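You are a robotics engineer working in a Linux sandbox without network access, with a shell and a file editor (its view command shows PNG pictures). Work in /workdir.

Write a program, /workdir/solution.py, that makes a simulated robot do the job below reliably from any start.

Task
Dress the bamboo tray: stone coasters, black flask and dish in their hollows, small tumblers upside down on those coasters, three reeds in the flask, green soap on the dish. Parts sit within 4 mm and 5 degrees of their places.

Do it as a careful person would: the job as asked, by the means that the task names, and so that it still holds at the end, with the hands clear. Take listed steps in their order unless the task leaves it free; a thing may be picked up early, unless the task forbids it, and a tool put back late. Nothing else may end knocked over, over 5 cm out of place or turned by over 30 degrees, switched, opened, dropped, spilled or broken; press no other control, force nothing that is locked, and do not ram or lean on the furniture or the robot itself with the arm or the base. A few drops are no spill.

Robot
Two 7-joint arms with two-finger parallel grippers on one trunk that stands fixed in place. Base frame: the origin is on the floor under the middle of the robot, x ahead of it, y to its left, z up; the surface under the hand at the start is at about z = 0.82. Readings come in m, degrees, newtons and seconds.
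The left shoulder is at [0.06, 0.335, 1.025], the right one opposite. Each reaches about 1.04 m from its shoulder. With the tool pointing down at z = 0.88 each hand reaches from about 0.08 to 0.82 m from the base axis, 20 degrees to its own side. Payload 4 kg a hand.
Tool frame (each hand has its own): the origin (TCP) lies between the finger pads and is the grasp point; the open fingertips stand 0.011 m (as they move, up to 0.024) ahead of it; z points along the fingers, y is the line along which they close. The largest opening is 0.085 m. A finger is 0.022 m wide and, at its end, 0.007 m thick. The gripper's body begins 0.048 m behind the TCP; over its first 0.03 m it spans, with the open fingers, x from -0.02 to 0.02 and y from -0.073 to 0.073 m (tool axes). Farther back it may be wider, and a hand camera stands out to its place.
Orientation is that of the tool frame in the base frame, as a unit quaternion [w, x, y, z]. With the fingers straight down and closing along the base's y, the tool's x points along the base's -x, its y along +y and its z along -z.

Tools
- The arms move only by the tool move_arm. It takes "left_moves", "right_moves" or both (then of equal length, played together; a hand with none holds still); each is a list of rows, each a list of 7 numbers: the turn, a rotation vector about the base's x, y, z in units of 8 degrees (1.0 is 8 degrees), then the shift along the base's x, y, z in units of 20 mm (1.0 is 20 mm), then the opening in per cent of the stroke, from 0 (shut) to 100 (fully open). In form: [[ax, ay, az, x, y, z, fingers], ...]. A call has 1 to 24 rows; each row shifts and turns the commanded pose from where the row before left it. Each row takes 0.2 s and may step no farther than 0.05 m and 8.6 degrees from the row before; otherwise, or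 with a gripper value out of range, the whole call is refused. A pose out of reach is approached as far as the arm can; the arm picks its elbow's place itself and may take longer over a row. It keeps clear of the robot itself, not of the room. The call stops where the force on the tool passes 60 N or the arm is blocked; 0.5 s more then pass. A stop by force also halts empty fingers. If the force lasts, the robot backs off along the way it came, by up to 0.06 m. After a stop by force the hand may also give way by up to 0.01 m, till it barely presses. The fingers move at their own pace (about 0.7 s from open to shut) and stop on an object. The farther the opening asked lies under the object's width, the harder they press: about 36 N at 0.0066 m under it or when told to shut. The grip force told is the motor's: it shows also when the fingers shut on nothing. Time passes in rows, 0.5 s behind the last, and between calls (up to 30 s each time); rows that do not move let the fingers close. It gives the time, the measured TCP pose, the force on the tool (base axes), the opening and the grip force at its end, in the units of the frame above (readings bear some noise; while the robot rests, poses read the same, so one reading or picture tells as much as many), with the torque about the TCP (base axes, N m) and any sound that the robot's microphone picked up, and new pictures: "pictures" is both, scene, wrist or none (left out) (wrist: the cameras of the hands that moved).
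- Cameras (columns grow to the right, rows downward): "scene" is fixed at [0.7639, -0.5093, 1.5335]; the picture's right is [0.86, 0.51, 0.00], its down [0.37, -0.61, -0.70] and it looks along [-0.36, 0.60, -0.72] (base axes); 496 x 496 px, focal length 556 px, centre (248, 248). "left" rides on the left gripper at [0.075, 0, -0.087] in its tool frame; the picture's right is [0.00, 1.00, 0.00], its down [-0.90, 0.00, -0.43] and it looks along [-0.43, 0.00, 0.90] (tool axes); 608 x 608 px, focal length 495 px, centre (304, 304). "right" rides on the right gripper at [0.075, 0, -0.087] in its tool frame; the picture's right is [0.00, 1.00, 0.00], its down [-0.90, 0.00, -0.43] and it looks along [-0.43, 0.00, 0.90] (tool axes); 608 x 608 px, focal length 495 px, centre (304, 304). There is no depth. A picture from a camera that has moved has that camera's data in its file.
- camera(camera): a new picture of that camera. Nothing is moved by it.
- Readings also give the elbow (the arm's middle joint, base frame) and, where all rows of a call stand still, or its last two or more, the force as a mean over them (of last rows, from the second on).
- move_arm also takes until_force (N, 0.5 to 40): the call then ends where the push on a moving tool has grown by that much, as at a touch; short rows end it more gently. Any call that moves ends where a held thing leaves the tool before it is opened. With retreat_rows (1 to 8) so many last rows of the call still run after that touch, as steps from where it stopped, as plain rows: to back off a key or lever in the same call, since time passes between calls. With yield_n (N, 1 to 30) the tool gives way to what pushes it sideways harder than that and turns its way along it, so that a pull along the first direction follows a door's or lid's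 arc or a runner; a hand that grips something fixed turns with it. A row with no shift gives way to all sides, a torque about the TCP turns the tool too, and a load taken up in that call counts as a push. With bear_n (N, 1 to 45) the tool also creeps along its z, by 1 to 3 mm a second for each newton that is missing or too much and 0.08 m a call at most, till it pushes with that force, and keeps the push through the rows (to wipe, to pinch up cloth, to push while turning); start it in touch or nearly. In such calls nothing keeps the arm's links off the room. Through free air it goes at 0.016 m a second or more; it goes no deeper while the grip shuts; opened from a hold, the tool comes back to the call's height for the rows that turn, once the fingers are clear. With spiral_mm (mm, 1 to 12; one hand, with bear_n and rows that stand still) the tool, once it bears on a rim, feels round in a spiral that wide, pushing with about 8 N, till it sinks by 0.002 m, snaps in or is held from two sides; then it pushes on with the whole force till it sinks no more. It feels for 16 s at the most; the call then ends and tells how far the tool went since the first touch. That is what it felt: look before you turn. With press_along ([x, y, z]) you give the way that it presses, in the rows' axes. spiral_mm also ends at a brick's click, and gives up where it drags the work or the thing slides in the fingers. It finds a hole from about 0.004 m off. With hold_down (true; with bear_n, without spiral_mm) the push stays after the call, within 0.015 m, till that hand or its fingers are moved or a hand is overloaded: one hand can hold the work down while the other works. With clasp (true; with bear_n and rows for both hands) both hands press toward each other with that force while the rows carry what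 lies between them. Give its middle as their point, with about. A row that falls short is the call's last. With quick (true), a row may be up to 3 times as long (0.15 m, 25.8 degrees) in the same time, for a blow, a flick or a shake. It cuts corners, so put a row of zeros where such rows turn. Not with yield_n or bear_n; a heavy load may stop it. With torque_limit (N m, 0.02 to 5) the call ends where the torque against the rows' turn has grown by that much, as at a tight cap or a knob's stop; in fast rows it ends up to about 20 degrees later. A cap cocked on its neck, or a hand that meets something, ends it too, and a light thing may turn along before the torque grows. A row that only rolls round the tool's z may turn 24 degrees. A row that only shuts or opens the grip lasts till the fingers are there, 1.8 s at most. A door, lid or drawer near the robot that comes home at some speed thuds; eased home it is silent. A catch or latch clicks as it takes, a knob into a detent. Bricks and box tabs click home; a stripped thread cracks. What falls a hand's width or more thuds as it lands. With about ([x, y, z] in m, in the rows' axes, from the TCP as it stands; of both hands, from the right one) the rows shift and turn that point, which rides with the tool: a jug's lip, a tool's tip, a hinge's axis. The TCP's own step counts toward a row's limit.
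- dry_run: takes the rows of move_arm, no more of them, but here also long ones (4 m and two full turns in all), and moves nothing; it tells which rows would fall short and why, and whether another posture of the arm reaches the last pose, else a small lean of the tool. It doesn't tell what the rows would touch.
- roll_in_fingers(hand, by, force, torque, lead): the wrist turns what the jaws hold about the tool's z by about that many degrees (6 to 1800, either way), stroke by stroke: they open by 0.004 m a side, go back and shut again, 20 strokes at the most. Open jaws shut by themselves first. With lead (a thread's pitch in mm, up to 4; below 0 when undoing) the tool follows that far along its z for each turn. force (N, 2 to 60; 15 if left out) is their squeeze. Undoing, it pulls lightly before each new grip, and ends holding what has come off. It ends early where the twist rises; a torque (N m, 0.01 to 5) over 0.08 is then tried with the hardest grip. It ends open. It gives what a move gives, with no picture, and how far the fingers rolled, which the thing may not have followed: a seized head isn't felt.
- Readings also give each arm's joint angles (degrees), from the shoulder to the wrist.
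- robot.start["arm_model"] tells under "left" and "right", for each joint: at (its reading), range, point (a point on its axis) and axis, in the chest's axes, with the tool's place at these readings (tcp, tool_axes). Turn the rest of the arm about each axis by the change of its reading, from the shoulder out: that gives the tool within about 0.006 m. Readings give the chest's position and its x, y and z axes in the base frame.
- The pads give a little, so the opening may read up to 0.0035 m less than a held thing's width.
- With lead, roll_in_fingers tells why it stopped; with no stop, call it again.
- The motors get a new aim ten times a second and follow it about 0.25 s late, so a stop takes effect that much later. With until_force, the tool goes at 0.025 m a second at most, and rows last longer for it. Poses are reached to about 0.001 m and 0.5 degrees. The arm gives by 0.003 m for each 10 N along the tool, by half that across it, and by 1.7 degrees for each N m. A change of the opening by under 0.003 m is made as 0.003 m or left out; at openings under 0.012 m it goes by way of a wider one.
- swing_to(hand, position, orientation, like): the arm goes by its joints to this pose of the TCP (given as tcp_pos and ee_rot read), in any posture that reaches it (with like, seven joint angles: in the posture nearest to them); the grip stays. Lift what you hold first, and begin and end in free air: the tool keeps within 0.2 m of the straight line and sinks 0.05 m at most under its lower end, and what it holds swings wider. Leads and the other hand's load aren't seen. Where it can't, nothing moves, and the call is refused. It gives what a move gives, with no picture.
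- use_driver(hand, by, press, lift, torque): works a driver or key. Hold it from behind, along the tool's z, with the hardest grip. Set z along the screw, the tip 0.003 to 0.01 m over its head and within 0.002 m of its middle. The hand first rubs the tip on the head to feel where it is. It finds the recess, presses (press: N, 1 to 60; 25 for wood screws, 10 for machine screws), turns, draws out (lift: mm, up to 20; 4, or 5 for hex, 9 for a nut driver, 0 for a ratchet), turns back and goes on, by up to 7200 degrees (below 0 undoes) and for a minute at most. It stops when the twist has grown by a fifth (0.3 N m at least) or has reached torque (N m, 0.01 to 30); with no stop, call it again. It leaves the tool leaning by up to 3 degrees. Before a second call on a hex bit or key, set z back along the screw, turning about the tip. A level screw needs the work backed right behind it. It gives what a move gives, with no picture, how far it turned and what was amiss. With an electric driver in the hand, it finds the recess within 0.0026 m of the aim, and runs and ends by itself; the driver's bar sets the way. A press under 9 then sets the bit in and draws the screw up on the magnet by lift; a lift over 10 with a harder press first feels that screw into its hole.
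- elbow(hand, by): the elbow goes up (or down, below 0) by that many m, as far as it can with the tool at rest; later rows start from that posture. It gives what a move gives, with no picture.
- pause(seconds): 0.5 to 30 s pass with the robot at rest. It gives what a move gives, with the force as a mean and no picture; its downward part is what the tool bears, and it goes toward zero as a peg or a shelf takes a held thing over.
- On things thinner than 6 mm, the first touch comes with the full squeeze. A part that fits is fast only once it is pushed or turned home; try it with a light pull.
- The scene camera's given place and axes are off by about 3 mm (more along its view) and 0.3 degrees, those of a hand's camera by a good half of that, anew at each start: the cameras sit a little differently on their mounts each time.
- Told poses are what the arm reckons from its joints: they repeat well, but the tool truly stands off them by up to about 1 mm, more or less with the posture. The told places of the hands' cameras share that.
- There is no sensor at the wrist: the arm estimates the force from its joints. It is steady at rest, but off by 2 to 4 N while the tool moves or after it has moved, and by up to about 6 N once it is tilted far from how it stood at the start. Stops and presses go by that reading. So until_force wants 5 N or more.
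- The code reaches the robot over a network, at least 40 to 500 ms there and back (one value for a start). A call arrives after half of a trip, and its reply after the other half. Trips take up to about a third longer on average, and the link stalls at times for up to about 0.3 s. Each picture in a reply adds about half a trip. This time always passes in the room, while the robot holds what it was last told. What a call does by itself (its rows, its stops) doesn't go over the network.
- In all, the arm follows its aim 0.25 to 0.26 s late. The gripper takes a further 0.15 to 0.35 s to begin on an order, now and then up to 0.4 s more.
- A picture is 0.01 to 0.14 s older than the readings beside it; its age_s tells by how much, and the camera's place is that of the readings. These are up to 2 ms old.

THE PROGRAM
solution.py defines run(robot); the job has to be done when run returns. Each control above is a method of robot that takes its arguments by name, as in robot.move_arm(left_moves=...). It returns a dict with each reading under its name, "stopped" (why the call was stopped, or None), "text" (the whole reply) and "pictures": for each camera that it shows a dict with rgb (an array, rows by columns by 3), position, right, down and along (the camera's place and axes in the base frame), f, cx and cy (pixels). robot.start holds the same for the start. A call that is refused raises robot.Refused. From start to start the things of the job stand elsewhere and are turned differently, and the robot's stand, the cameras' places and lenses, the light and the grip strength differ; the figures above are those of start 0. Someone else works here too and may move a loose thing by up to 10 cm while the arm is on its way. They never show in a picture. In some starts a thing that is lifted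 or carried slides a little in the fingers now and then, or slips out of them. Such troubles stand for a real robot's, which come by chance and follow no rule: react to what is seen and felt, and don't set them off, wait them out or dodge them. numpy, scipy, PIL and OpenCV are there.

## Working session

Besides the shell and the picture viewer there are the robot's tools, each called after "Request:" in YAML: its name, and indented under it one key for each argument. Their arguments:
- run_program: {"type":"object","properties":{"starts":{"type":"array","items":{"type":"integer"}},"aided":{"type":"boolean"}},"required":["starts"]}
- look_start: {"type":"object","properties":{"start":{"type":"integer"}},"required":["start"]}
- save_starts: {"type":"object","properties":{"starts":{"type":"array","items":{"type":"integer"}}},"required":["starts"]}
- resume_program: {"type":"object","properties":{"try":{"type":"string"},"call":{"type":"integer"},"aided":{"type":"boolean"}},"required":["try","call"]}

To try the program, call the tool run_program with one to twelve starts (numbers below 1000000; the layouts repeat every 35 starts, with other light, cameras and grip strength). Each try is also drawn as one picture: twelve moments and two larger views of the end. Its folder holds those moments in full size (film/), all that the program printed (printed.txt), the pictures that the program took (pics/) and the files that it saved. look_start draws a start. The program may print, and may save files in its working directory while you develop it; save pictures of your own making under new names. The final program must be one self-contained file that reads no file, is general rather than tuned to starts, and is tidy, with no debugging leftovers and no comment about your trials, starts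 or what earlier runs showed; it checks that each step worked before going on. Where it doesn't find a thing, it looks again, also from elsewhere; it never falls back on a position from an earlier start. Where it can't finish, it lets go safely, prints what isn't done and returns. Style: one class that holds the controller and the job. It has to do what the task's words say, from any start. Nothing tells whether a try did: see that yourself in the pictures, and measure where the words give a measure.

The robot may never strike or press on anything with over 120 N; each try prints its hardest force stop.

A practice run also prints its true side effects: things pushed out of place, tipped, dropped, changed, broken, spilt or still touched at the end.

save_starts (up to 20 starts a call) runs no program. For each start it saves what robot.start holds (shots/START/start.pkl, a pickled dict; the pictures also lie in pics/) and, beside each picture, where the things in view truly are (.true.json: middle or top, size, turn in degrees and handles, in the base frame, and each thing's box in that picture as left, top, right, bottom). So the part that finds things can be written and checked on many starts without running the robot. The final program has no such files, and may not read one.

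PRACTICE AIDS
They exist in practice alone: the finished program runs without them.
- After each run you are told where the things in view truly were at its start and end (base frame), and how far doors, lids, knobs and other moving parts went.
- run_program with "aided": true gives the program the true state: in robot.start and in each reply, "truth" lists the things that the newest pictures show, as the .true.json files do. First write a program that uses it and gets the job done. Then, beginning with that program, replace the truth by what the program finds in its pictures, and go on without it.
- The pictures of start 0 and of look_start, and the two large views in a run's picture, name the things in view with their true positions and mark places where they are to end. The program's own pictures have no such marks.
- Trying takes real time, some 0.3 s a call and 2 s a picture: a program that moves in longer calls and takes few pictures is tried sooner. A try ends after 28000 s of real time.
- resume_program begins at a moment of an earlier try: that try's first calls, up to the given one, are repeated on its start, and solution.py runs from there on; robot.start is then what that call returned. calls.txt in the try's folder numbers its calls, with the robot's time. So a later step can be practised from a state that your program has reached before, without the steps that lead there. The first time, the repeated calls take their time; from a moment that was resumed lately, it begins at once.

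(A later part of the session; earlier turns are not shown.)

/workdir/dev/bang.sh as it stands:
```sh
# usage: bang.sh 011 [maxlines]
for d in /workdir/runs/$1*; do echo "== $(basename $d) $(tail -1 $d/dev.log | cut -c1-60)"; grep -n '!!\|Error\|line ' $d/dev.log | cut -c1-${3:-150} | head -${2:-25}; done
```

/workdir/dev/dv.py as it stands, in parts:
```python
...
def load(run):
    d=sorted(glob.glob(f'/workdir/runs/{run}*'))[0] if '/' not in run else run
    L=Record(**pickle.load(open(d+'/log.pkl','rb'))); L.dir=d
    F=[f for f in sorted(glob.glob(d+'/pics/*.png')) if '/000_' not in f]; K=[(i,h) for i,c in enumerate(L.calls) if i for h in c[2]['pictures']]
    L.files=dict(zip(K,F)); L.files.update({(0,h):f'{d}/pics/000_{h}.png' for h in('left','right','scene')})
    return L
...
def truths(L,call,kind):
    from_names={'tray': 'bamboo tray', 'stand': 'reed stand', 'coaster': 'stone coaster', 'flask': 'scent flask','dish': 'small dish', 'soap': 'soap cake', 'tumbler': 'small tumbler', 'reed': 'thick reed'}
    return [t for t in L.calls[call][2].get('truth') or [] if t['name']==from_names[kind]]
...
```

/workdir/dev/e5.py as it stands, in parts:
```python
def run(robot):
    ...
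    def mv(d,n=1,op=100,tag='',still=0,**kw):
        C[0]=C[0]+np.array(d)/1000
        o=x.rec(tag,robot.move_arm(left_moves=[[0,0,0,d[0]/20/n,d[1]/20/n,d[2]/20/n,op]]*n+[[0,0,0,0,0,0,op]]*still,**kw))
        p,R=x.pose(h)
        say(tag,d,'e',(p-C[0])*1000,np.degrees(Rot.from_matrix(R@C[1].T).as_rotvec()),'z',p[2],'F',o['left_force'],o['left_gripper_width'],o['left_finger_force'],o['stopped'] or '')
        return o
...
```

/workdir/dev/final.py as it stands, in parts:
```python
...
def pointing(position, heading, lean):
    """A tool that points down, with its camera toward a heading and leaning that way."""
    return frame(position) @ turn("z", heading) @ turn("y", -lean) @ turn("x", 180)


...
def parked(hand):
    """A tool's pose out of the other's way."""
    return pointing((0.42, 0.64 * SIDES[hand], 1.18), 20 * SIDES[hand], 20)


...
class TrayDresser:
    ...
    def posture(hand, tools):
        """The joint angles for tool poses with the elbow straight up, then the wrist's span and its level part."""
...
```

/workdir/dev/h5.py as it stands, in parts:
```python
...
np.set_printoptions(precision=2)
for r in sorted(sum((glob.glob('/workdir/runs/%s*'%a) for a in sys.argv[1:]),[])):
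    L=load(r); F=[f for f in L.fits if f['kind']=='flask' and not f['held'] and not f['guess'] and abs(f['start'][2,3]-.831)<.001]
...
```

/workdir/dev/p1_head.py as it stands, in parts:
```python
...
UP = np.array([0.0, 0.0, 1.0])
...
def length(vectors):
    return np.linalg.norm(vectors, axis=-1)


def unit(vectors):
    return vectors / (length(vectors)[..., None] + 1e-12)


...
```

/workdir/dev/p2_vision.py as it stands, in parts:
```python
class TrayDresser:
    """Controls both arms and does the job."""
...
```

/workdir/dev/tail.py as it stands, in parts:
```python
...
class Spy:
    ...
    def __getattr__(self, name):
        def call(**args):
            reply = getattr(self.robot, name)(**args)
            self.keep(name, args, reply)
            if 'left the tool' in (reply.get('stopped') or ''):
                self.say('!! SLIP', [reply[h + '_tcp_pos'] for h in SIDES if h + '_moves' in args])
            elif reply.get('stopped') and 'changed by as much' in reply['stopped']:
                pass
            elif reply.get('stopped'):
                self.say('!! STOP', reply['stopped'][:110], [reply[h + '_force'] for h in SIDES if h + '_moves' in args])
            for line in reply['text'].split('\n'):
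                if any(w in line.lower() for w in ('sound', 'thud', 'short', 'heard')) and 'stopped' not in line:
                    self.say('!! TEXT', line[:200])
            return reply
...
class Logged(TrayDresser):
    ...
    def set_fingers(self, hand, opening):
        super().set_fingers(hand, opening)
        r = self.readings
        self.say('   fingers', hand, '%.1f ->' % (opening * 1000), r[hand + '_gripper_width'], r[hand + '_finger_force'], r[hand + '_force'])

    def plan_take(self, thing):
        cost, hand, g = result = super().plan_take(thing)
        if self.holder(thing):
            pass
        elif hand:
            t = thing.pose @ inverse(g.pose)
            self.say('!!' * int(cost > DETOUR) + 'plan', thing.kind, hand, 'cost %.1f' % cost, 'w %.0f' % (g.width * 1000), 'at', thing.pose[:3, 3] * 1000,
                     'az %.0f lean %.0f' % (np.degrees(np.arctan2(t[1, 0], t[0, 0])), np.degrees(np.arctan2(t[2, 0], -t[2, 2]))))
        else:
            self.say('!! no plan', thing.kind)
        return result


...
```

Request:
run_program:
  starts: [51,67,33,9,10,11,13,14,15,17]
  aided: true

```text
start 51: the program ran to its end; ended at 810 s after 392 calls; force stops 0; side effects: none; picture: runs/014_start51/film.png
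truly, at the start (base frame, m): bamboo tray middle [0.783, -0.073, 0.827], turned -90.0 degrees; stone coaster middle [0.686, 0.181, 0.825], turned -163.0 degrees; small tumbler middle [0.637, 0.287, 0.859], turned 64.0 degrees; stone coaster middle [0.684, -0.011, 0.825], turned -6.0 degrees; small tumbler middle [0.595, 0.007, 0.859], turned 82.0 degrees; scent flask middle [0.66, -0.09, 0.855], turned -84.0 degrees; thick reed middle [0.66, -0.149, 0.911], turned -96.0 degrees; thick reed middle [0.657, -0.18, 0.911], turned -96.0 degrees; thick reed middle [0.654, -0.212, 0.911], turned -96.0 degrees; small dish middle [0.556, -0.158, 0.827], turned 114.0 degrees; soap cake middle [0.557, -0.28, 0.828], turned 91.0 degrees; reed stand middle [0.659, -0.182, 0.837], turned -96.0 degrees
truly, at the end (base frame, m): bamboo tray middle [0.783, -0.073, 0.827], turned -90.0 degrees; stone coaster middle [0.783, -0.032, 0.836], turned -166.0 degrees; small tumbler middle [0.783, -0.032, 0.881], turned 11.0 degrees; stone coaster middle [0.784, 0.053, 0.836], turned 23.0 degrees; small tumbler middle [0.782, 0.053, 0.881], turned -112.0 degrees; scent flask middle [0.783, -0.115, 0.866], turned -91.0 degrees; thick reed middle [0.783, -0.116, 0.931], turned -149.0 degrees; thick reed middle [0.783, -0.095, 0.931], turned -84.0 degrees; thick reed middle [0.784, -0.136, 0.931], turned -59.0 degrees; small dish middle [0.783, -0.199, 0.838], turned 89.0 degrees; soap cake middle [0.782, -0.2, 0.851], turned 75.0 degrees
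truly, parts that move: hair dryer switch slides from 0 (shut) to 16 (open) mm: -0 at the start, -0 to -0 on the way, -0 at the end
The tray is dressed.

start 67: the program ran to its end; ended at 583 s after 260 calls; force stops 0; side effects: none; picture: runs/014_start67/film.png
truly, at the start (base frame, m): bamboo tray middle [0.772, -0.053, 0.827], turned -92.0 degrees; stone coaster middle [0.656, 0.308, 0.825], turned 11.0 degrees; small tumbler middle [0.563, 0.101, 0.859], turned -97.0 degrees; stone coaster middle [0.663, 0.21, 0.825], turned -34.0 degrees; small tumbler middle [0.588, 0.012, 0.859], turned 102.0 degrees; scent flask middle [0.66, -0.075, 0.855], turned -76.0 degrees; thick reed middle [0.668, -0.137, 0.911], turned -91.0 degrees; thick reed middle [0.668, -0.169, 0.911], turned -91.0 degrees; thick reed middle [0.667, -0.201, 0.911], turned -91.0 degrees; small dish middle [0.579, -0.257, 0.827], turned 58.0 degrees; soap cake middle [0.745, -0.326, 0.828], turned 179.0 degrees; reed stand middle [0.67, -0.171, 0.837], turned -91.0 degrees
truly, at the end (base frame, m): bamboo tray middle [0.772, -0.053, 0.827], turned -92.0 degrees; stone coaster middle [0.774, -0.012, 0.836], turned 23.0 degrees; small tumbler middle [0.774, -0.011, 0.881], turned 78.0 degrees; stone coaster middle [0.777, 0.073, 0.836], turned -21.0 degrees; small tumbler middle [0.776, 0.073, 0.881], turned -44.0 degrees; scent flask middle [0.771, -0.095, 0.866], turned -92.0 degrees; thick reed middle [0.771, -0.095, 0.931], turned -154.0 degrees; thick reed middle [0.772, -0.075, 0.931], turned -17.0 degrees; thick reed middle [0.769, -0.116, 0.931], turned -60.0 degrees; small dish middle [0.766, -0.179, 0.838], turned 88.0 degrees; soap cake middle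 [0.767, -0.178, 0.851], turned 176.0 degrees
truly, parts that move: hair dryer switch slides from 0 (shut) to 16 (open) mm: -0 at the start, -0 to -0 on the way, -0 at the end
The tray is dressed.

start 33: the program ran to its end; ended at 684 s after 274 calls; force stops 0; side effects: none; picture: runs/014_start33/film.png
truly, at the start (base frame, m): bamboo tray middle [0.785, -0.05, 0.827], turned -90.0 degrees; stone coaster middle [0.755, 0.19, 0.825], turned -17.0 degrees; small tumbler middle [0.657, 0.277, 0.859], turned 139.0 degrees; stone coaster middle [0.643, 0.059, 0.825], turned 141.0 degrees; small tumbler middle [0.563, -0.055, 0.859], turned 40.0 degrees; scent flask middle [0.66, -0.109, 0.855], turned 9.0 degrees; thick reed middle [0.661, -0.169, 0.911], turned -90.0 degrees; thick reed middle [0.661, -0.201, 0.911], turned -90.0 degrees; thick reed middle [0.661, -0.233, 0.911], turned -90.0 degrees; small dish middle [0.574, -0.227, 0.827], turned 15.0 degrees; soap cake middle [0.684, -0.352, 0.828], turned -157.0 degrees; cleaning cloth middle [0.647, 0.898, 0.823], its own corners [[0.537, 1.013, 0.823], [0.531, 0.795, 0.823], [0.751, 0.788, 0.823], [0.757, 1.005, 0.823]], 100% lying open; reed stand middle [0.663, -0.202, 0.837], turned -90.0 degrees
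truly, at the end (base frame, m): bamboo tray middle [0.785, -0.05, 0.827], turned -90.0 degrees; stone coaster middle [0.785, 0.076, 0.836], turned -61.0 degrees; small tumbler middle [0.785, 0.076, 0.881], turned -64.0 degrees; stone coaster middle [0.786, -0.008, 0.836], turned -173.0 degrees; small tumbler middle [0.785, -0.007, 0.881], turned -10.0 degrees; scent flask middle [0.785, -0.093, 0.866], turned 90.0 degrees; thick reed middle [0.784, -0.092, 0.931], turned -152.0 degrees; thick reed middle [0.784, -0.113, 0.931], turned -137.0 degrees; thick reed middle [0.784, -0.073, 0.931], turned -77.0 degrees; small dish middle [0.785, -0.175, 0.838], turned 90.0 degrees; soap cake middle [0.786, -0.175, 0.851], turned -158.0 degrees
truly, parts that move: hair dryer switch slides from 0 (shut) to 16 (open) mm: -0 at the start, -0 to -0 on the way, -0 at the end
The tray is dressed.

start 9: the program ran to its end; ended at 572 s after 245 calls; force stops 0; side effects: none; picture: runs/014_start9/film.png
truly, at the start (base frame, m): bamboo tray middle [0.736, -0.004, 0.827], turned -89.0 degrees; stone coaster middle [0.691, 0.235, 0.825], turned -122.0 degrees; small tumbler middle [0.536, 0.156, 0.859], turned 32.0 degrees; stone coaster middle [0.554, 0.285, 0.825], turned 71.0 degrees; small tumbler middle [0.51, 0.002, 0.859], turned 75.0 degrees; scent flask middle [0.577, -0.309, 0.855], turned -57.0 degrees; thick reed middle [0.633, -0.083, 0.911], turned -95.0 degrees; thick reed middle [0.63, -0.115, 0.911], turned -95.0 degrees; thick reed middle [0.627, -0.147, 0.911], turned -95.0 degrees; small dish middle [0.545, -0.129, 0.827], turned -136.0 degrees; soap cake middle [0.675, -0.314, 0.828], turned 15.0 degrees; reed stand middle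 [0.632, -0.117, 0.837], turned -95.0 degrees; drinking glass middle [0.683, -0.542, 0.864], turned -83.0 degrees
truly, at the end (base frame, m): bamboo tray middle [0.736, -0.004, 0.827], turned -89.0 degrees; stone coaster middle [0.735, 0.122, 0.836], turned -121.0 degrees; small tumbler middle [0.735, 0.122, 0.881], turned -16.0 degrees; stone coaster middle [0.735, 0.038, 0.836], turned -19.0 degrees; small tumbler middle [0.736, 0.039, 0.881], turned -89.0 degrees; scent flask middle [0.737, -0.045, 0.866], turned -89.0 degrees; thick reed middle [0.737, -0.065, 0.931], turned -58.0 degrees; thick reed middle [0.735, -0.025, 0.931], turned -147.0 degrees; thick reed middle [0.737, -0.045, 0.931], turned -164.0 degrees; small dish middle [0.738, -0.129, 0.838], turned -89.0 degrees; soap cake middle [0.738, -0.129, 0.851], turned 76.0 degrees; drinking glass middle [0.683, -0.542, 0.864], turned -83.0 degrees
The tray is dressed.

start 10: the program ran to its end; ended at 598 s after 255 calls; force stops 0; side effects: none; picture: runs/014_start10/film.png
truly, at the start (base frame, m): bamboo tray middle [0.688, -0.129, 0.827], turned -91.0 degrees; stone coaster middle [0.624, 0.16, 0.825], turned 124.0 degrees; small tumbler middle [0.518, 0.107, 0.859], turned 47.0 degrees; stone coaster middle [0.581, -0.005, 0.825], turned -95.0 degrees; small tumbler middle [0.575, 0.292, 0.859], turned -121.0 degrees; scent flask middle [0.47, -0.06, 0.855], turned 166.0 degrees; thick reed middle [0.582, -0.189, 0.911], turned -91.0 degrees; thick reed middle [0.582, -0.221, 0.911], turned -91.0 degrees; thick reed middle [0.581, -0.253, 0.911], turned -91.0 degrees; small dish middle [0.493, -0.162, 0.827], turned 75.0 degrees; soap cake middle [0.534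, -0.336, 0.828], turned 128.0 degrees; reed stand middle [0.584, -0.222, 0.837], turned -91.0 degrees; hair dryer middle [0.836, 0.245, 0.857], turned -90.0 degrees; spent reed middle [0.85, 0.048, 0.917], turned -90.0 degrees
truly, at the end (base frame, m): bamboo tray middle [0.688, -0.129, 0.827], turned -91.0 degrees; stone coaster middle [0.689, -0.087, 0.836], turned 138.0 degrees; small tumbler middle [0.691, -0.003, 0.881], turned -91.0 degrees; stone coaster middle [0.691, -0.003, 0.836], turned -110.0 degrees; small tumbler middle [0.689, -0.087, 0.881], turned -165.0 degrees; scent flask middle [0.687, -0.17, 0.866], turned 89.0 degrees; thick reed middle [0.687, -0.17, 0.931], turned -150.0 degrees; thick reed middle [0.688, -0.15, 0.931], turned -122.0 degrees; thick reed middle [0.686, -0.191, 0.931], turned -53.0 degrees; small dish middle [0.686, -0.255, 0.838], turned 89.0 degrees; soap cake middle [0.687, -0.255, 0.851], turned 110.0 degrees; drinking glass middle [0.633, -0.592, 0.864], turned -83.0 degrees
truly, parts that move: hair dryer switch slides from 0 (shut) to 16 (open) mm: -0 at the start, -0 to -0 on the way, -0 at the end
The tray is dressed.

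start 11: the program ran to its end; ended at 755 s after 333 calls; force stops 0; side effects: none; picture: runs/014_start11/film.png
truly, at the start (base frame, m): bamboo tray middle [0.67, 0.06, 0.827], turned -90.0 degrees; stone coaster middle [0.593, 0.36, 0.825], turned -87.0 degrees; small tumbler middle [0.461, 0.233, 0.859], turned -155.0 degrees; stone coaster middle [0.689, -0.205, 0.825], turned 5.0 degrees; small tumbler middle [0.512, 0.127, 0.859], turned 129.0 degrees; scent flask middle [0.448, -0.001, 0.855], turned -176.0 degrees; thick reed middle [0.556, -0.037, 0.911], turned -86.0 degrees; thick reed middle [0.559, -0.068, 0.911], turned -86.0 degrees; thick reed middle [0.561, -0.1, 0.911], turned -86.0 degrees; small dish middle [0.582, -0.181, 0.827], turned -142.0 degrees; soap cake middle [0.577, -0.287, 0.828], turned -113.0 degrees; reed stand middle [0.561, -0.07, 0.837], turned -86.0 degrees
truly, at the end (base frame, m): bamboo tray middle [0.67, 0.06, 0.827], turned -90.0 degrees; stone coaster middle [0.671, 0.186, 0.836], turned -163.0 degrees; small tumbler middle [0.67, 0.102, 0.881], turned 153.0 degrees; stone coaster middle [0.671, 0.103, 0.836], turned 66.0 degrees; small tumbler middle [0.67, 0.187, 0.881], turned -114.0 degrees; scent flask middle [0.67, 0.018, 0.866], turned -90.0 degrees; thick reed middle [0.669, 0.018, 0.931], turned -46.0 degrees; thick reed middle [0.671, 0.039, 0.931], turned -75.0 degrees; thick reed middle [0.669, -0.002, 0.931], turned -15.0 degrees; small dish middle [0.671, -0.065, 0.838], turned -90.0 degrees; soap cake middle [0.67, -0.065, 0.851], turned -98.0 degrees; drinking glass middle [0.633, -0.492, 0.864], turned -83.0 degrees
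truly, parts that move: hair dryer switch slides from 0 (shut) to 16 (open) mm: -0 at the start, -0 to -0 on the way, -0 at the end; bamboo box drawer slides from 0 (shut) to 150 (open) mm: 0 at the start, 0 to 0 on the way, 0 at the end
The tray is dressed.

start 13: the program ran to its end; ended at 1342 s after 518 calls; force stops 0; side effects: gt flask broken; picture: runs/014_start13/film.png
truly, at the start (base frame, m): bamboo tray middle [0.676, -0.021, 0.827], turned -89.0 degrees; stone coaster middle [0.607, 0.241, 0.825], turned -62.0 degrees; small tumbler middle [0.494, 0.303, 0.859], turned -48.0 degrees; stone coaster middle [0.54, 0.092, 0.825], turned -116.0 degrees; small tumbler middle [0.562, -0.042, 0.859], turned -68.0 degrees; scent flask middle [0.47, -0.06, 0.855], turned -86.0 degrees; thick reed middle [0.559, -0.135, 0.911], turned -100.0 degrees; thick reed middle [0.553, -0.167, 0.911], turned -100.0 degrees; thick reed middle [0.548, -0.198, 0.911], turned -100.0 degrees; small dish middle [0.455, -0.189, 0.827], turned 160.0 degrees; soap cake middle [0.576, -0.276, 0.828], turned -4.0 degrees; reed stand middle [0.555, -0.169, 0.837], turned -100.0 degrees
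truly, at the end (base frame, m): bamboo tray middle [0.676, -0.021, 0.827], turned -89.0 degrees; stone coaster middle [0.675, 0.021, 0.836], turned -135.0 degrees; small tumbler middle [0.676, 0.02, 0.881], turned 124.0 degrees; stone coaster middle [0.673, 0.105, 0.836], turned -175.0 degrees; small tumbler middle [0.672, 0.106, 0.881], turned 68.0 degrees; scent flask middle [7.453, -20.925, -59.975], turned -1.0 degrees; thick reed middle [0.559, -0.135, 0.911], turned -100.0 degrees; thick reed middle [0.553, -0.167, 0.911], turned -100.0 degrees; thick reed middle [0.548, -0.198, 0.911], turned -100.0 degrees; small dish middle [0.68, -0.147, 0.838], turned 92.0 degrees; soap cake middle [0.68, -0.147, 0.851], turned -2.0 degrees; drinking glass middle [0.633, -0.542, 0.864], turned -83.0 degrees
truly, parts that move: hair dryer switch slides from 0 (shut) to 16 (open) mm: -0 at the start, -0 to -0 on the way, -0 at the end; bamboo box drawer slides from 0 (shut) to 150 (open) mm: 0 at the start, 0 to 0 on the way, 0 at the end; top supply drawer slides from 0 (shut) to 360 (open) mm: 0 at the start, 0 to 0 on the way, 0 at the end
Not done: a flask isn't seen to be in its place; a reed isn't seen to be in its place; a reed isn't seen to be in its place; a reed isn't seen to be in its place.

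start 14: the program ran to its end; ended at 604 s after 275 calls; force stops 0; side effects: none; picture: runs/014_start14/film.png
truly, at the start (base frame, m): bamboo tray middle [0.635, -0.1, 0.827], turned -90.0 degrees; stone coaster middle [0.468, 0.157, 0.825], turned 170.0 degrees; small tumbler middle [0.415, 0.064, 0.859], turned -95.0 degrees; stone coaster middle [0.531, 0.002, 0.825], turned -173.0 degrees; small tumbler middle [0.394, -0.062, 0.859], turned -29.0 degrees; scent flask middle [0.502, -0.099, 0.855], turned -111.0 degrees; thick reed middle [0.534, -0.241, 0.911], turned -103.0 degrees; thick reed middle [0.527, -0.272, 0.911], turned -103.0 degrees; thick reed middle [0.52, -0.303, 0.911], turned -103.0 degrees; small dish middle [0.43, -0.257, 0.827], turned -128.0 degrees; soap cake middle [0.4, -0.148, 0.828], turned -94.0 degrees; spent reed middle [0.8, -0.002, 0.917], turned -90.0 degrees; hair dryer middle [0.786, 0.195, 0.857], turned -90.0 degrees; reed stand middle [0.528, -0.274, 0.837], turned -103.0 degrees; hair dryer switch middle [0.807, 0.148, 0.869], slid to -0.0 (shut 0.0, open 0.016); reed diffuser middle [0.8, -0.015, 0.862], turned -90.0 degrees
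truly, at the end (base frame, m): bamboo tray middle [0.635, -0.1, 0.827], turned -90.0 degrees; stone coaster middle [0.635, -0.059, 0.836], turned -164.0 degrees; small tumbler middle [0.635, 0.026, 0.881], turned 116.0 degrees; stone coaster middle [0.636, 0.026, 0.836], turned -125.0 degrees; small tumbler middle [0.636, -0.058, 0.881], turned 14.0 degrees; scent flask middle [0.636, -0.142, 0.866], turned -90.0 degrees; thick reed middle [0.635, -0.142, 0.931], turned -120.0 degrees; thick reed middle [0.635, -0.163, 0.931], turned -89.0 degrees; thick reed middle [0.635, -0.122, 0.931], turned -3.0 degrees; small dish middle [0.634, -0.226, 0.838], turned -90.0 degrees; soap cake middle [0.635, -0.226, 0.851], turned -20.0 degrees; drinking glass middle [0.583, -0.642, 0.864], turned -83.0 degrees
truly, parts that move: hair dryer switch slides from 0 (shut) to 16 (open) mm: -0 at the start, -0 to -0 on the way, -0 at the end
The tray is dressed.

start 15: the program ran to its end; ended at 596 s after 249 calls; force stops 0; side effects: none; picture: runs/014_start15/film.png
truly, at the start (base frame, m): bamboo tray middle [0.685, 0.005, 0.827], turned -91.0 degrees; stone coaster middle [0.567, 0.179, 0.825], turned -80.0 degrees; small tumbler middle [0.467, 0.208, 0.859], turned 75.0 degrees; stone coaster middle [0.511, 0.062, 0.825], turned -2.0 degrees; small tumbler middle [0.667, 0.268, 0.859], turned 87.0 degrees; scent flask middle [0.582, -0.02, 0.855], turned -90.0 degrees; thick reed middle [0.593, -0.155, 0.911], turned -91.0 degrees; thick reed middle [0.593, -0.187, 0.911], turned -91.0 degrees; thick reed middle [0.592, -0.219, 0.911], turned -91.0 degrees; small dish middle [0.489, -0.238, 0.827], turned 77.0 degrees; soap cake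 middle [0.501, -0.129, 0.828], turned -143.0 degrees; reed stand middle [0.595, -0.188, 0.837], turned -91.0 degrees
truly, at the end (base frame, m): bamboo tray middle [0.685, 0.005, 0.827], turned -91.0 degrees; stone coaster middle [0.687, 0.132, 0.836], turned -142.0 degrees; small tumbler middle [0.686, 0.048, 0.881], turned -61.0 degrees; stone coaster middle [0.687, 0.047, 0.836], turned 42.0 degrees; small tumbler middle [0.688, 0.132, 0.881], turned 1.0 degrees; scent flask middle [0.685, -0.036, 0.866], turned -90.0 degrees; thick reed middle [0.685, -0.037, 0.931], turned -135.0 degrees; thick reed middle [0.684, -0.016, 0.931], turned -134.0 degrees; thick reed middle [0.685, -0.056, 0.931], turned -15.0 degrees; small dish middle [0.684, -0.12, 0.838], turned 89.0 degrees; soap cake middle [0.685, -0.12, 0.851], turned 171.0 degrees; drinking glass middle [0.633, -0.542, 0.864], turned -83.0 degrees
truly, parts that move: hair dryer switch slides from 0 (shut) to 16 (open) mm: -0 at the start, -0 to -0 on the way, -0 at the end
The tray is dressed.

start 17: the program ran to its end; ended at 550 s after 255 calls; force stops 0; side effects: none; picture: runs/014_start17/film.png
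truly, at the start (base frame, m): bamboo tray middle [0.679, 0.035, 0.827], turned -93.0 degrees; stone coaster middle [0.666, 0.36, 0.825], turned -102.0 degrees; small tumbler middle [0.469, 0.218, 0.859], turned -119.0 degrees; stone coaster middle [0.567, 0.134, 0.825], turned -6.0 degrees; small tumbler middle [0.476, -0.084, 0.859], turned 61.0 degrees; scent flask middle [0.479, 0.082, 0.855], turned 115.0 degrees; thick reed middle [0.567, -0.044, 0.911], turned -79.0 degrees; thick reed middle [0.573, -0.076, 0.911], turned -79.0 degrees; thick reed middle [0.579, -0.107, 0.911], turned -79.0 degrees; small dish middle [0.561, -0.257, 0.827], turned 152.0 degrees; soap cake middle [0.466, -0.001, 0.828], turned 102.0 degrees; reed stand middle [0.575, -0.077, 0.837], turned -79.0 degrees
truly, at the end (base frame, m): bamboo tray middle [0.679, 0.035, 0.827], turned -93.0 degrees; stone coaster middle [0.681, 0.076, 0.836], turned 164.0 degrees; small tumbler middle [0.686, 0.161, 0.881], turned 131.0 degrees; stone coaster middle [0.687, 0.16, 0.836], turned -9.0 degrees; small tumbler middle [0.681, 0.076, 0.881], turned -47.0 degrees; scent flask middle [0.678, -0.008, 0.866], turned 87.0 degrees; thick reed middle [0.677, -0.007, 0.931], turned -33.0 degrees; thick reed middle [0.679, 0.013, 0.931], turned -77.0 degrees; thick reed middle [0.677, -0.028, 0.931], turned -17.0 degrees; small dish middle [0.674, -0.091, 0.838], turned -93.0 degrees; soap cake middle [0.674, -0.09, 0.851], turned 129.0 degrees; drinking glass middle [0.633, -0.492, 0.864], turned -83.0 degrees
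truly, parts that move: hair dryer switch slides from 0 (shut) to 16 (open) mm: -0 at the start, -0 to -0 on the way, -0 at the end; bamboo box drawer slides from 0 (shut) to 150 (open) mm: 0 at the start, 0 to 0 on the way, 0 at the end
The tray is dressed.
```

```bash
cd /workdir/dev && sh bang.sh 014 14 150
```

```text
== 014_start10 255 598.1 END
68:103 247.5 !! SLIP [[0.5189, 0.1085, 0.95]]
69:103 248.9 !! move left False miss [ -0.4   0.4 -45.9] [ 0.1 -0.1  0. ] q [  2.   34.3 -44.9  89.3  35.6  63.4 -71.1] model [-30.3  24.9  -0.   84.7
70:103 248.9 !! pick -> False
71:103 248.9 !! find tumbler
73:107 254.6 !! confirm failed tumbler views 2 tint True
74:107 254.6 !! search tumbler True [518.6 106.9 820. ] tilt 0 E[0.6 0.9 0. ] T0
75:107 254.6 !! inspect tumbler
== 014_start11 319 754.9 END
43: 70 178.5 !! unwind left
44: 72 185.7 !! unwind -> False
45: 72 185.7 !! put ended holding
47: 72 185.7 !! unwind left
48: 73 187.2 !! unwind -> False
49: 73 187.2 !! put ended holding
51: 73 187.2 !! unwind left
52: 74 189.4 !! unwind -> False
53: 74 189.4 !! put ended holding
55: 74 189.4 !! unwind left
56: 75 190.9 !! unwind -> False
57: 75 190.9 !! put ended holding
59: 75 190.9 !! unwind left
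60: 76 192.3 !! unwind -> False
== 014_start13 518 1342.0 END
42: 68 165.4 !! SLIP [[0.4692, -0.0605, 0.9735]]
43: 68 167.2 !! pick -> False
44: 68 167.2 !! find flask
45: 69 167.2 !! TEXT heard: crash
47: 72 172.7 !! confirm failed flask views 2 tint False
48: 72 172.7 !! search flask True [334.6  53.3 838. ] tilt 90 E[-7083.4 20978.2 60813. ] T45
49: 72 172.7 !! inspect flask
51: 74 198.3 !! confirm failed flask views 1 tint True
52: 78 206.0 !! unwind left
54: 94 249.0 !! confirm failed flask views 8 tint False
55: 94 249.0 !! search flask False [676.6 -62.9 831. ] tilt 0 E[-6776.4 20862.1 60841. ] T45
57:112 314.3 !! confirm failed flask views 8 tint False
58:112 314.3 !! search flask True [ 844.6 -384.   847. ] tilt 90 E[-6573.4 20540.8 60822. ] T45
59:112 314.3 !! inspect flask
== 014_start14 275 603.8 END
155:217 487.2 !! put ended holding
162:227 503.3 !! put ended holding
169:238 520.6 !! put ended holding
== 014_start15 249 596.2 END
== 014_start17 255 550.3 END
== 014_start33 274 684.1 END
113:173 430.6 !! route -> None
114:173 430.6 !! unwind right
115:176 442.4 !! route -> None
116:176 442.4 !! put ended holding
117:176 442.4 !! set_aside right
119:176 442.4 !! route -> None
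120:176 442.4 !! unwind right
121:178 445.8 !! route -> None
== 014_start51 392 809.5 END
137:198 444.0 !! put ended holding
144:208 459.7 !! put ended holding
151:218 475.5 !! put ended holding
158:230 493.5 !! put ended holding
165:242 511.5 !! put ended holding
172:253 528.4 !! put ended holding
179:264 545.2 !! put ended holding
186:274 560.9 !! put ended holding
193:284 576.3 !! put ended holding
200:293 591.0 !! put ended holding
207:302 605.9 !! put ended holding
208:302 605.9 !! set_aside left
236:340 683.2 !! confirm failed dish views 2 tint False
== 014_start67 260 582.9 END
64: 90 209.3 !! route -> None
65: 90 209.3 !! unwind right
91:131 297.4 !! SLIP [[0.565, 0.1014, 0.955]]
92:131 298.7 !! move left False miss [  0.1   0.3 -40.8] [-0.1  0.  -0. ] q [30.3 30.4 10.5 83.8 -7.8 56.3 11.7] model [-24.5  28.8  -0.   78.5  -0.7 
93:131 298.7 !! pick -> False
94:131 298.7 !! find tumbler
96:135 303.9 !! misfit tumbler 1.96
97:135 303.9 !! inspect tumbler
99:137 307.6 !! confirm failed tumbler views 1 tint True
100:137 307.6 !! search tumbler True [563.3 104.3 820. ] tilt 0 E[0.3 0.3 0. ] T0
101:137 307.6 !! inspect tumbler
== 014_start9 245 571.7 END
64: 93 223.8 !! route -> None
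65: 93 223.8 !! unwind right
```

```bash
cd /workdir/dev && sed -n '/plan flask/,$p' /workdir/runs/014_start13/dev.log | head -22 | cut -c1-170
```

```text
 58 144.2 plan flask right cost 0.2 w 54 at [469.2 -60.4 820. ] az 4 lean 10
 58 144.2 pick right flask
 62 156.9    fit flask 0.72 [-0.1 -0.1 -1.3] [ 0.  -0.   0.2] tilt 0.0 E[-0.9 -0.5 -1.3] T0
 64 159.1    fit flask 0.69 [ 0.2  0.3 -0.2] [ 0.  -0.   0.1] tilt 0.0 E[-0.7 -0.1 -0.2] T0
 66 163.2    feel True [ 0.3  0.1 -0.5] F [-1.1, 1.4, -0.5]
 67 165.4    fingers right 42.0 -> 0.054 40.6 [-1.0, 1.7, -0.4]
 68 165.4 !! SLIP [[0.4692, -0.0605, 0.9735]]
 68 167.2 !! pick -> False
 68 167.2 !! find flask
 69 167.2 !! TEXT heard: crash
 72 172.7    fit flask 0.40 [-1.6 -0.  -0.1] [0.  0.  0.1] tilt 0.0 E[-6778.  20861.1 60840.9] T45
 72 172.7 !! confirm failed flask views 2 tint False
 72 172.7 !! search flask True [334.6  53.3 838. ] tilt 90 E[-7083.4 20978.2 60813. ] T45
 72 172.7 !! inspect flask
 74 198.3    fit flask 0.22 [-4.5 -0.6 -0.5] [-0.   0.   2.6] tilt 90.0 E[-7087.9 20977.5 60812.5] T45
 74 198.3 !! confirm failed flask views 1 tint True
 78 206.0 !! unwind left
 94 249.0    fit flask 0.22 [-2.  -0.8 -0.1] [-0.  -0.   0.5] tilt 0.0 E[-6778.4 20861.2 60840.9] T45
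 94 249.0 !! confirm failed flask views 8 tint False
 94 249.0 !! search flask False [676.6 -62.9 831. ] tilt 0 E[-6776.4 20862.1 60841. ] T45
112 314.3    fit flask 0.23 [-1.3 -2.5 -0.1] [-0.  -0.   1.2] tilt 0.0 E[-6777.4 20859.  60840.9] T45
112 314.3 !! confirm failed flask views 8 tint False
```

```bash
cd /workdir/dev && sed -n '66,73p' /workdir/runs/014_start13/calls.txt | cut -c1-250; cat > x.py <<'E'
from dv import *
L=load('014_start13')
for c in (67,68,69,70): print(c,L.calls[c][0],{k:(len(v) if isinstance(v,list) else v) for k,v in L.calls[c][1].items()},L.calls[c][2]['time'],L.calls[c][2]['right_tcp_pos'],L.calls[c][2]['text'][:200].replace('\n',' | '),truths(L,c,'flask'))
E
python x.py; grep -h -B1 "SLIP" /workdir/runs/01*/dev.log | grep -v '^--' | cut -c1-110; ls /workdir/runs/014_start13/film
```

```text
66 163.2 s move_arm
67 165.4 s move_arm
68 167.2 s move_arm
69 169.3 s move_arm
70 170.1 s move_arm
71 171.9 s move_arm
72 172.7 s move_arm
73 197.6 s move_arm
67 move_arm {'right_moves': 5} 165.4 [0.4687, -0.0601, 0.879] time: 165.4 | left_tcp_pos: [0.4194, 0.6409, 1.1804] | left_ee_rot: [-0.03, 0.969, 0.174, 0.172] | left_force: [-0.9, 1.2, -2.0] | left_mean force: [-0.82, 1.2, -2.04] | left_moment: [-0.12, -0.29, -0.12] | left_ [{'name': 'scent flask', 'centre': [0.47, -0.06, 0.855], 'size': [0.054, 0.036, 0.07], 'yaw': -86.0, 'tilt': 0, 'foot_top_z': [0.82, 0.89]}]
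68 move_arm {'right_moves': 8} 167.2 [0.4692, -0.0605, 0.9735] time: 167.2 | left_tcp_pos: [0.4194, 0.6408, 1.1804] | left_ee_rot: [-0.03, 0.969, 0.174, 0.172] | left_force: [-1.8, 1.4, -2.3] | left_moment: [-0.15, -0.41, -0.13] | left_gripper_width: 0.0728 | left_finger_for [{'name': 'scent flask', 'centre': [0.324, -0.05, 0.479], 'size': [0.054, 0.036, 0.07], 'yaw': -99.0, 'tilt': 82, 'foot_top_z': [0.442, 0.516]}]
69 move_arm {'right_moves': 7} 169.3 [0.386, -0.0113, 1.0992] time: 169.3 | left_tcp_pos: [0.4194, 0.6409, 1.1804] | left_ee_rot: [-0.03, 0.969, 0.174, 0.172] | left_force: [-0.9, 1.7, -1.4] | left_moment: [-0.24, -0.36, -0.08] | left_gripper_width: 0.0728 | left_finger_for [{'name': 'scent flask', 'centre': [7.453, -20.925, -59.975], 'size': [0.054, 0.036, 0.07], 'yaw': -1.0, 'tilt': 45, 'foot_top_z': [-60.02, -59.931]}]
70 move_arm {'right_moves': 1, 'pictures': 'wrist'} 170.1 [0.3862, -0.0113, 1.0988] time: 170.1 | left_tcp_pos: [0.4194, 0.6409, 1.1804] | left_ee_rot: [-0.03, 0.969, 0.174, 0.172] | left_force: [-0.9, 1.6, -1.4] | left_mean force: [-0.91, 1.66, -1.42] | left_moment: [-0.24, -0.36, -0.08] | left [{'name': 'scent flask', 'centre': [7.453, -20.925, -59.975], 'size': [0.054, 0.036, 0.07], 'yaw': -1.0, 'tilt': 45, 'foot_top_z': [-60.02, -59.931]}]
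103 232.1    fingers left 43.6 -> 0.0545 35.3 [0.8, 0.5, 0.4]
104 232.1 !! SLIP [[0.5554, 0.2967, 0.9836]]
 26  87.3    feel True [ 0.3 -0.2  0.1] F [1.1, -0.3, -0.3]
 27  87.3 !! SLIP [[0.6732, 0.1034, 0.8532]]
230 522.6    fingers right -6.0 -> 0.0061 29.0 [-1.7, 0.8, -2.7]
231 522.6 !! SLIP [[0.6679, -0.2228, 1.0878]]
 46 121.8    feel True [-0.   0.3  0.6] F [-1.5, 0.0, 0.7]
 47 121.8 !! SLIP [[0.4509, 0.1204, 0.8544]]
117 303.8    fingers left 43.6 -> 0.0547 30.8 [1.7, -1.7, 0.2]
118 303.8 !! SLIP [[0.609, 0.1907, 0.9983]]
102 257.1    fingers left 43.6 -> 0.0544 33.0 [-1.1, -0.8, 2.6]
103 257.1 !! SLIP [[0.4164, -0.0393, 0.9586]]
651 1430.3 put left 
653 1436.1 !! SLIP [[0.4395, 0.5281, 1.1595]]
 64 171.0    fingers right 42.0 -> 0.0541 32.5 [1.5, 0.1, 3.3]
 65 171.0 !! SLIP [[0.6284, -0.3755, 0.978]]
117 317.4    fingers right 64.0 -> 0.0762 32.8 [2.4, -1.1, 3.4]
118 317.4 !! SLIP [[0.433, -0.2569, 0.9046]]
102 247.5    fingers left 43.6 -> 0.055 32.0 [0.3, 0.1, -0.1]
103 247.5 !! SLIP [[0.5189, 0.1085, 0.95]]
 67 165.4    fingers right 42.0 -> 0.054 40.6 [-1.0, 1.7, -0.4]
 68 165.4 !! SLIP [[0.4692, -0.0605, 0.9735]]
211 580.9    fingers right 44.0 -> 0.056 40.2 [-3.1, 0.8, 1.4]
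212 580.9 !! SLIP [[0.4544, -0.1914, 0.9256]]
130 297.4    fingers left 43.6 -> 0.0551 23.5 [-1.9, -0.1, 1.2]
131 297.4 !! SLIP [[0.565, 0.1014, 0.955]]
00_0s.png
01_38s.png
02_94s.png
03_139s.png
04_198s.png
05_299s.png
06_425s.png
07_607s.png
08_750s.png
09_1032s.png
10_1209s.png
11_1342s.png
```

```bash
cd /workdir/dev && cat > h6.py <<'E'
# what became of things that slipped out
from dv import *
np.set_printoptions(precision=3)
for r in sorted(sum((glob.glob('/workdir/runs/%s*'%a) for a in sys.argv[1:]),[])):
    if not glob.glob(r+'/log.pkl'): continue
    L=load(r)
    for i,(n,a,rep) in enumerate(L.calls):
        if 'left the tool' in (rep.get('stopped') or ''):
            h='left' if 'left_moves' in a else 'right'; p=L.calls[i-1][2]; tcp=np.array(p[h+'_tcp_pos'])
            T=[t for t in p.get('truth') or [] if 'centre' in t]
            if not T: continue
            t0=min(T,key=lambda t:length(np.subtract(t['centre'],tcp)*(1,1,.3)))
            R=Rotation.from_quat(np.roll(p[h+'_ee_rot'],-1)).as_matrix()
            near=lambda rep:min([t for t in rep.get('truth') or [] if t['name']==t0['name']],key=lambda t:length(np.subtract(t['centre'],t0['centre'])),default=None)
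            t1,t2=near(rep),near(L.calls[min(i+4,len(L.calls)-1)][2])
            ax=unit(R[:,0]*(1,1,0)); d=lambda t:'-' if t is None else '%s T%d'%((np.subtract(t['centre'],t0['centre'])@np.c_[ax,np.cross(UP,ax),UP]*1000).round().astype(int),t['tilt'])
            print(r[14:],i,t0['name'][-7:],'lean %.0f'%np.degrees(np.arctan2(R[2,0],-R[2,2])),'dt %.1f'%(rep['time']-p['time']),'rise %.0f'%(1000*(rep[h+'_tcp_pos'][2]-tcp[2])),'w',p[h+'_gripper_width'],rep[h+'_gripper_width'],'F',p[h+'_finger_force'],rep[h+'_finger_force'],d(t1),d(t2))
print(rep['text'][:0])
E
python h6.py 01; grep -n '!!' /workdir/runs/014_start11/dev.log | sed -n '14,60p' | cut -c1-130
```

```text
011_start0 104 tumbler lean 18 dt 1.9 rise 87 w 0.0545 0.0435 F 35.3 0.1 [ 63  83 -12] T88 [ 63  83 -12] T88
011_start1 27 coaster lean 18 dt 2.2 rise 7 w 0.0802 0.052 F 0.1 0.2 [ 3 -4  0] T0 [ 3 -4  0] T0
011_start1 231 ck reed lean 25 dt 1.8 rise 83 w 0.0061 0.0 F 29.0 24.9 [0 2 0] T2 [0 2 0] T2
011_start4 47 coaster lean 18 dt 2.4 rise 8 w 0.0803 0.052 F 0.0 0.1 [ 1 -3  0] T0 [ 1 -3  0] T0
012_start1 118 tumbler lean 18 dt 2.4 rise 101 w 0.0547 0.0435 F 30.8 0.0 [ 69 -58   0] T0 [ 69 -58   0] T0
012_start5 103 tumbler lean 18 dt 1.5 rise 62 w 0.0544 0.0432 F 33.0 0.0 [3 0 0] T0 [3 0 0] T0
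012_start5 653 ck reed lean 20 dt 1.7 rise -21 w 0.0061 0.0 F 31.2 26.5 [  64 -106 -322] T90 [  66 -144 -322] T90
013_start5 65 t flask lean 18 dt 2.2 rise 97 w 0.0541 0.0419 F 32.5 0.1 [-22 -80 -17] T90 [-22 -80 -17] T90
013_start5 118 ll dish lean 18 dt 1.6 rise 62 w 0.0762 0.0643 F 32.8 0.0 [-1 -1 -1] T0 [-1 -1 -1] T0
014_start10 103 tumbler lean 10 dt 1.4 rise 54 w 0.055 0.0435 F 32.0 0.1 [-1 -2  0] T0 [-1 -2  0] T0
014_start13 68 t flask lean 10 dt 1.8 rise 95 w 0.054 0.0424 F 40.6 0.0 [-145   21 -376] T82 [  5452 -21316 -60830] T45
014_start13 212 ll dish lean 10 dt 1.6 rise 79 w 0.056 0.0445 F 40.2 0.1 [ 2  3 -1] T0 [ 2  3 -1] T0
014_start67 131 tumbler lean 10 dt 1.3 rise 59 w 0.0551 0.0436 F 23.5 0.0 [-1  3  0] T0 [-1  3  0] T0

60: 76 192.3 !! unwind -> False
61: 76 192.3 !! put ended holding
63: 76 192.3 !! unwind left
64: 77 193.8 !! unwind -> False
65: 77 193.8 !! put ended holding
67: 77 193.8 !! unwind left
68: 78 196.0 !! unwind -> False
69: 78 196.0 !! put ended holding
71: 78 196.0 !! unwind left
72: 79 197.3 !! unwind -> False
73: 79 197.3 !! put ended holding
75: 79 197.3 !! unwind left
76: 80 198.9 !! unwind -> False
77: 80 198.9 !! put ended holding
79: 80 198.9 !! unwind left
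80: 81 200.3 !! unwind -> False
81: 81 200.3 !! put ended holding
83: 81 200.3 !! unwind left
84: 82 202.2 !! unwind -> False
85: 82 202.2 !! put ended holding
86: 82 202.2 !! set_aside left
88: 82 202.2 !! unwind left
89: 83 205.1 !! unwind -> False
90: 83 205.1 !! put ended holding
92: 83 205.1 !! unwind left
93: 84 207.2 !! unwind -> False
94: 84 207.2 !! put ended holding
96: 84 207.2 !! unwind left
97: 85 208.7 !! unwind -> False
98: 85 208.7 !! put ended holding
99: 88 219.7 !! TEXT left hand out of reach, approached as far as the arm can: row 4 (row 4: joint 1 at its end (1 is at the shoul
104: 91 226.5 !! unwind left
182:198 456.5 !! find flask
184:203 468.9 !! confirm failed flask views 2 tint False
185:203 468.9 !! search flask True [457.5 644.8 838. ] tilt 90 E[-0.5  2.3  0. ] T90
186:203 468.9 !! inspect flask
188:205 487.9 !! inspect tray
196:216 513.0 !! pick -> False
197:216 513.0 !! inspect flask
199:218 516.3 !! confirm failed flask views 1 tint True
200:218 516.3 !! find flask
202:222 522.0 !! confirm failed flask views 2 tint False
203:222 522.0 !! search flask True [416.1 682.5 838. ] tilt 90 E[-1.2  1.8 -0. ] T90
204:222 522.0 !! inspect flask
206:224 541.3 !! inspect tray
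```

```bash
cd /workdir/dev && sed -n '33,46p;98,106p' /workdir/runs/014_start11/dev.log | cut -c1-260; cat > x.py <<'E'
from dv import *
np.set_printoptions(precision=0)
L=load('014_start11')
for c in range(58,76):
    n,a,r=L.calls[c]; D=TrayDresser(Record(start=r)); print(c,n,{k:(len(v) if k.endswith('moves') else v) for k,v in a.items()},r['left_tcp_pos'],np.array(r['left_joint angles']),D.posture('left',D.tools['left'])[:7],r['stopped'])
E
python x.py | cut -c1-220
```

```text
 57 149.6    fingers right 72.0 -> 0.072 0.1 [3.5, 1.2, 2.0]
 59 152.5    fit coaster 0.78 [ 0.1 -0.4  0.1] [-0. -0.  0.] tilt 0.0 E[-1.1  0.9  0.6] T0
 59 152.5    misfit coaster 0.18
 59 152.5 plan flask left cost 0.3 w 54 at [448.3  -0.7 820. ] az -86 lean 18
 59 152.5 pick left flask
 64 168.0    fit flask 0.72 [0.6 0.5 0.5] [-0.  -0.  -0.1] tilt 0.0 E[0.9 0.8 0.5] T0
 66 170.0    fit flask 0.73 [-0.1 -0.3  0.7] [-0.  -0.  -0.1] tilt 0.0 E[0.8 0.5 0.7] T0
 68 174.2    feel True [-0.2 -0.   0. ] F [-0.1, 0.6, 0.4]
 69 176.2    fingers left 42.0 -> 0.0541 26.8 [-0.4, 0.2, 1.0]
 70 178.5 put left 
 70 178.5 !! unwind left
 72 185.7 !! unwind -> False
 72 185.7 !! put ended holding
 72 185.7 put left 
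 85 208.7 !! put ended holding
 88 219.7 !! TEXT left hand out of reach, approached as far as the arm can: row 4 (row 4: joint 1 at its end (1 is at the shoulder); short by 0.004 m and 0.0 degrees)
 89 222.7    feel False [ 0.5 -0.6 83.7] F [1.0, 0.3, -2.5]
 90 224.9    fingers left 62.0 -> 0.0616 0.0 [1.7, 0.5, -0.1]
 91 226.5 plan dish right cost 1.2 w 56 at [ 582.9 -179.1  820. ] az -52 lean 10
 91 226.5 pick right dish
 91 226.5 !! unwind left
 96 242.7    fit dish 0.87 [-1.  -1.3 -0.3] [-0.  -0.  -0.1] tilt 0.0 E[-0.1  0.6  0.2] T0
 98 245.1    fit dish 0.82 [-0.3 -0.   0. ] [-0.  -0.   0.1] tilt 0.0 E[-0.4  0.6  0.5] T0
58 move_arm {'right_moves': 7} [0.4205, 0.6405, 1.1787] [-84.  14. -50.  75.   5.  77.  17.] [46.  8.  0. 77. -9. 77. 27.] None
59 move_arm {'right_moves': 1, 'pictures': 'wrist'} [0.4205, 0.6405, 1.1787] [-84.  14. -50.  75.   5.  77.  17.] [46.  8.  0. 77. -9. 77. 27.] None
60 move_arm {'right_moves': 24} [0.4206, 0.6406, 1.1786] [-84.  14. -50.  75.   5.  77.  17.] [46.  8.  0. 77. -9. 77. 27.] None
61 move_arm {'right_moves': 7} [0.4206, 0.6405, 1.1786] [-84.  14. -50.  75.   5.  77.  17.] [46.  8.  0. 77. -9. 77. 27.] None
62 move_arm {'left_moves': 24} [0.4331, 0.009, 0.9688] [-113.  -32. -121.   96.  -48.   68.   91.] [-32.  22.  -0.  97. -18.  52.  63.] None
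63 move_arm {'left_moves': 2} [0.4482, -0.0038, 0.9497] [-115.  -35. -123.   94.  -51.   68.   92.] [-33.  26.  -0.  95. -19.  50.  64.] None
64 move_arm {'left_moves': 1, 'pictures': 'wrist'} [0.4483, -0.0036, 0.9494] [-115.  -35. -123.   94.  -51.   68.   92.] [-33.  26.  -0.  95. -19.  50.  64.] None
65 move_arm {'left_moves': 2} [0.4494, -0.0033, 0.9194] [-116.  -38. -124.   97.  -54.   65.   96.] [-32.  28.  -0.  98. -21.  45.  67.] None
66 move_arm {'left_moves': 1, 'pictures': 'wrist'} [0.4493, -0.0034, 0.9195] [-116.  -38. -124.   97.  -54.   65.   96.] [-32.  28.  -0.  98. -20.  45.  67.] None
67 move_arm {'left_moves': 2} [0.4489, -0.0034, 0.9202] [-116.  -38. -124.   97.  -54.   64.   96.] [-33.  28.  -0.  98. -20.  45.  66.] None
68 move_arm {'left_moves': 12, 'until_force': 6} [0.4489, -0.0035, 0.8801] [-118.  -41. -128.  100.  -58.   60.  101.] [-32.  31.  -0. 101. -23.  40.  70.] None
69 move_arm {'left_moves': 5} [0.449, -0.0036, 0.8804] [-118.  -40. -128.  100.  -58.   60.  101.] [-32.  31.  -0. 100. -23.  40.  70.] None
70 move_arm {'left_moves': 8} [0.4488, -0.0033, 0.9806] [-115.  -33. -122.   91.  -48.   71.   90.] [-32.  24.  -0.  92. -18.  55.  63.] None
71 move_arm {'left_moves': 24} [0.4198, 0.6394, 1.18] [-176.  -26.  -92.   75.  -43.   92.   55.] [46.  8.  0. 77. -9. 77. 26.] None
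72 move_arm {'left_moves': 1} [0.4199, 0.6394, 1.18] [-176.  -26.  -92.   75.  -43.   92.   55.] [46.  8.  0. 77. -9. 77. 26.] None
73 move_arm {'left_moves': 3} [0.4199, 0.6394, 1.1788] [-175.  -28.  -88.   75.  -46.   93.   57.] [46.  8.  0. 77. -9. 77. 26.] None
74 move_arm {'left_moves': 3} [0.4217, 0.6389, 1.1813] [-176.  -31.  -82.   74.  -51.   97.   60.] [45.  8.  0. 76. -8. 77. 26.] None
75 move_arm {'left_moves': 3} [0.4208, 0.6393, 1.1805] [-175.  -29.  -86.   74.  -48.   95.   58.] [46.  8.  0. 77. -8. 77. 26.] None
```

```bash
cd /workdir/dev && cat final.py > ../solution.py && cat >> ../solution.py <<'E'

def run(robot):
    np.set_printoptions(precision=2, suppress=True)
    D = TrayDresser(robot); hand = 'left'; side = 1
    print([(j['range']) for j in robot.start['arm_model']['left']['joints']] if 'arm_model' in robot.start and 'joints' in robot.start['arm_model']['left'] else list(robot.start.get('arm_model', {}).get('left', [])))
    for goal in (parked(hand), pointing((0.5, 0.55, 1.2), 20, 20), pointing((0.56, 0.36, 1.2), 0, 25)):
        quaternion = np.roll(Rotation.from_matrix(goal[:3, :3]).as_quat(), 1)
        joints = np.multiply(D.posture(hand, goal)[:7], (-side, 1, 1, 1, side, 1, side))
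        try:
            r = robot.swing_to(hand=hand, position=goal[:3, 3].tolist(), orientation=quaternion.tolist(), like=joints.tolist())
            print('ok', r['left_joint angles'], joints, r['time'], r['text'][:0])
        except robot.Refused as e:
            print('refused', e)
E
```

```text
(no output)
```

Request:
resume_program:
  try: "014_start11"
  call: 72

```text
start 11: the program ran to its end; ended at 186 s after 3 calls; force stops 0; side effects: gt flask is still touched; picture: runs/015_start11/film.png
truly, at the start (base frame, m): bamboo tray middle [0.67, 0.06, 0.827], turned -90.0 degrees; stone coaster middle [0.593, 0.36, 0.825], turned -87.0 degrees; small tumbler middle [0.461, 0.233, 0.859], turned -155.0 degrees; stone coaster middle [0.689, -0.205, 0.825], turned 5.0 degrees; small tumbler middle [0.512, 0.127, 0.859], turned 129.0 degrees; scent flask middle [0.448, -0.001, 0.855], turned -176.0 degrees; thick reed middle [0.556, -0.037, 0.911], turned -86.0 degrees; thick reed middle [0.559, -0.068, 0.911], turned -86.0 degrees; thick reed middle [0.561, -0.1, 0.911], turned -86.0 degrees; small dish middle [0.582, -0.181, 0.827], turned -142.0 degrees; soap cake middle [0.577, -0.287, 0.828], turned -113.0 degrees; reed stand middle [0.561, -0.07, 0.837], turned -86.0 degrees
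truly, at the end (base frame, m): bamboo tray middle [0.67, 0.06, 0.827], turned -90.0 degrees; stone coaster middle [0.671, 0.186, 0.836], turned -163.0 degrees; small tumbler middle [0.461, 0.233, 0.859], turned -155.0 degrees; stone coaster middle [0.671, 0.102, 0.836], turned 66.0 degrees; small tumbler middle [0.512, 0.127, 0.859], turned 129.0 degrees; scent flask middle [0.418, 0.638, 1.155], turned -70.0 degrees; thick reed middle [0.556, -0.037, 0.911], turned -86.0 degrees; thick reed middle [0.559, -0.068, 0.911], turned -86.0 degrees; thick reed middle [0.561, -0.1, 0.911], turned -86.0 degrees; small dish middle [0.582, -0.181, 0.827], turned -142.0 degrees; soap cake middle [0.577, -0.287, 0.828], turned -113.0 degrees; drinking glass middle [0.633, -0.492, 0.864], turned -83.0 degrees
truly, parts that move: hair dryer switch slides from 0 (shut) to 16 (open) mm: -0 at the start, -0 to -0 on the way, -0 at the end; bamboo box drawer slides from 0 (shut) to 150 (open) mm: 0 at the start, 0 to 0 on the way, 0 at the end; top supply drawer slides from 0 (shut) to 360 (open) mm: 0 at the start, 0 to 0 on the way, 0 at the end
['at', 'range', 'point', 'axis', 'slides', 'tcp', 'tool_axes']
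refused it found no way there; nothing moved
refused it found no way there; nothing moved
refused it found no way there; nothing moved
```

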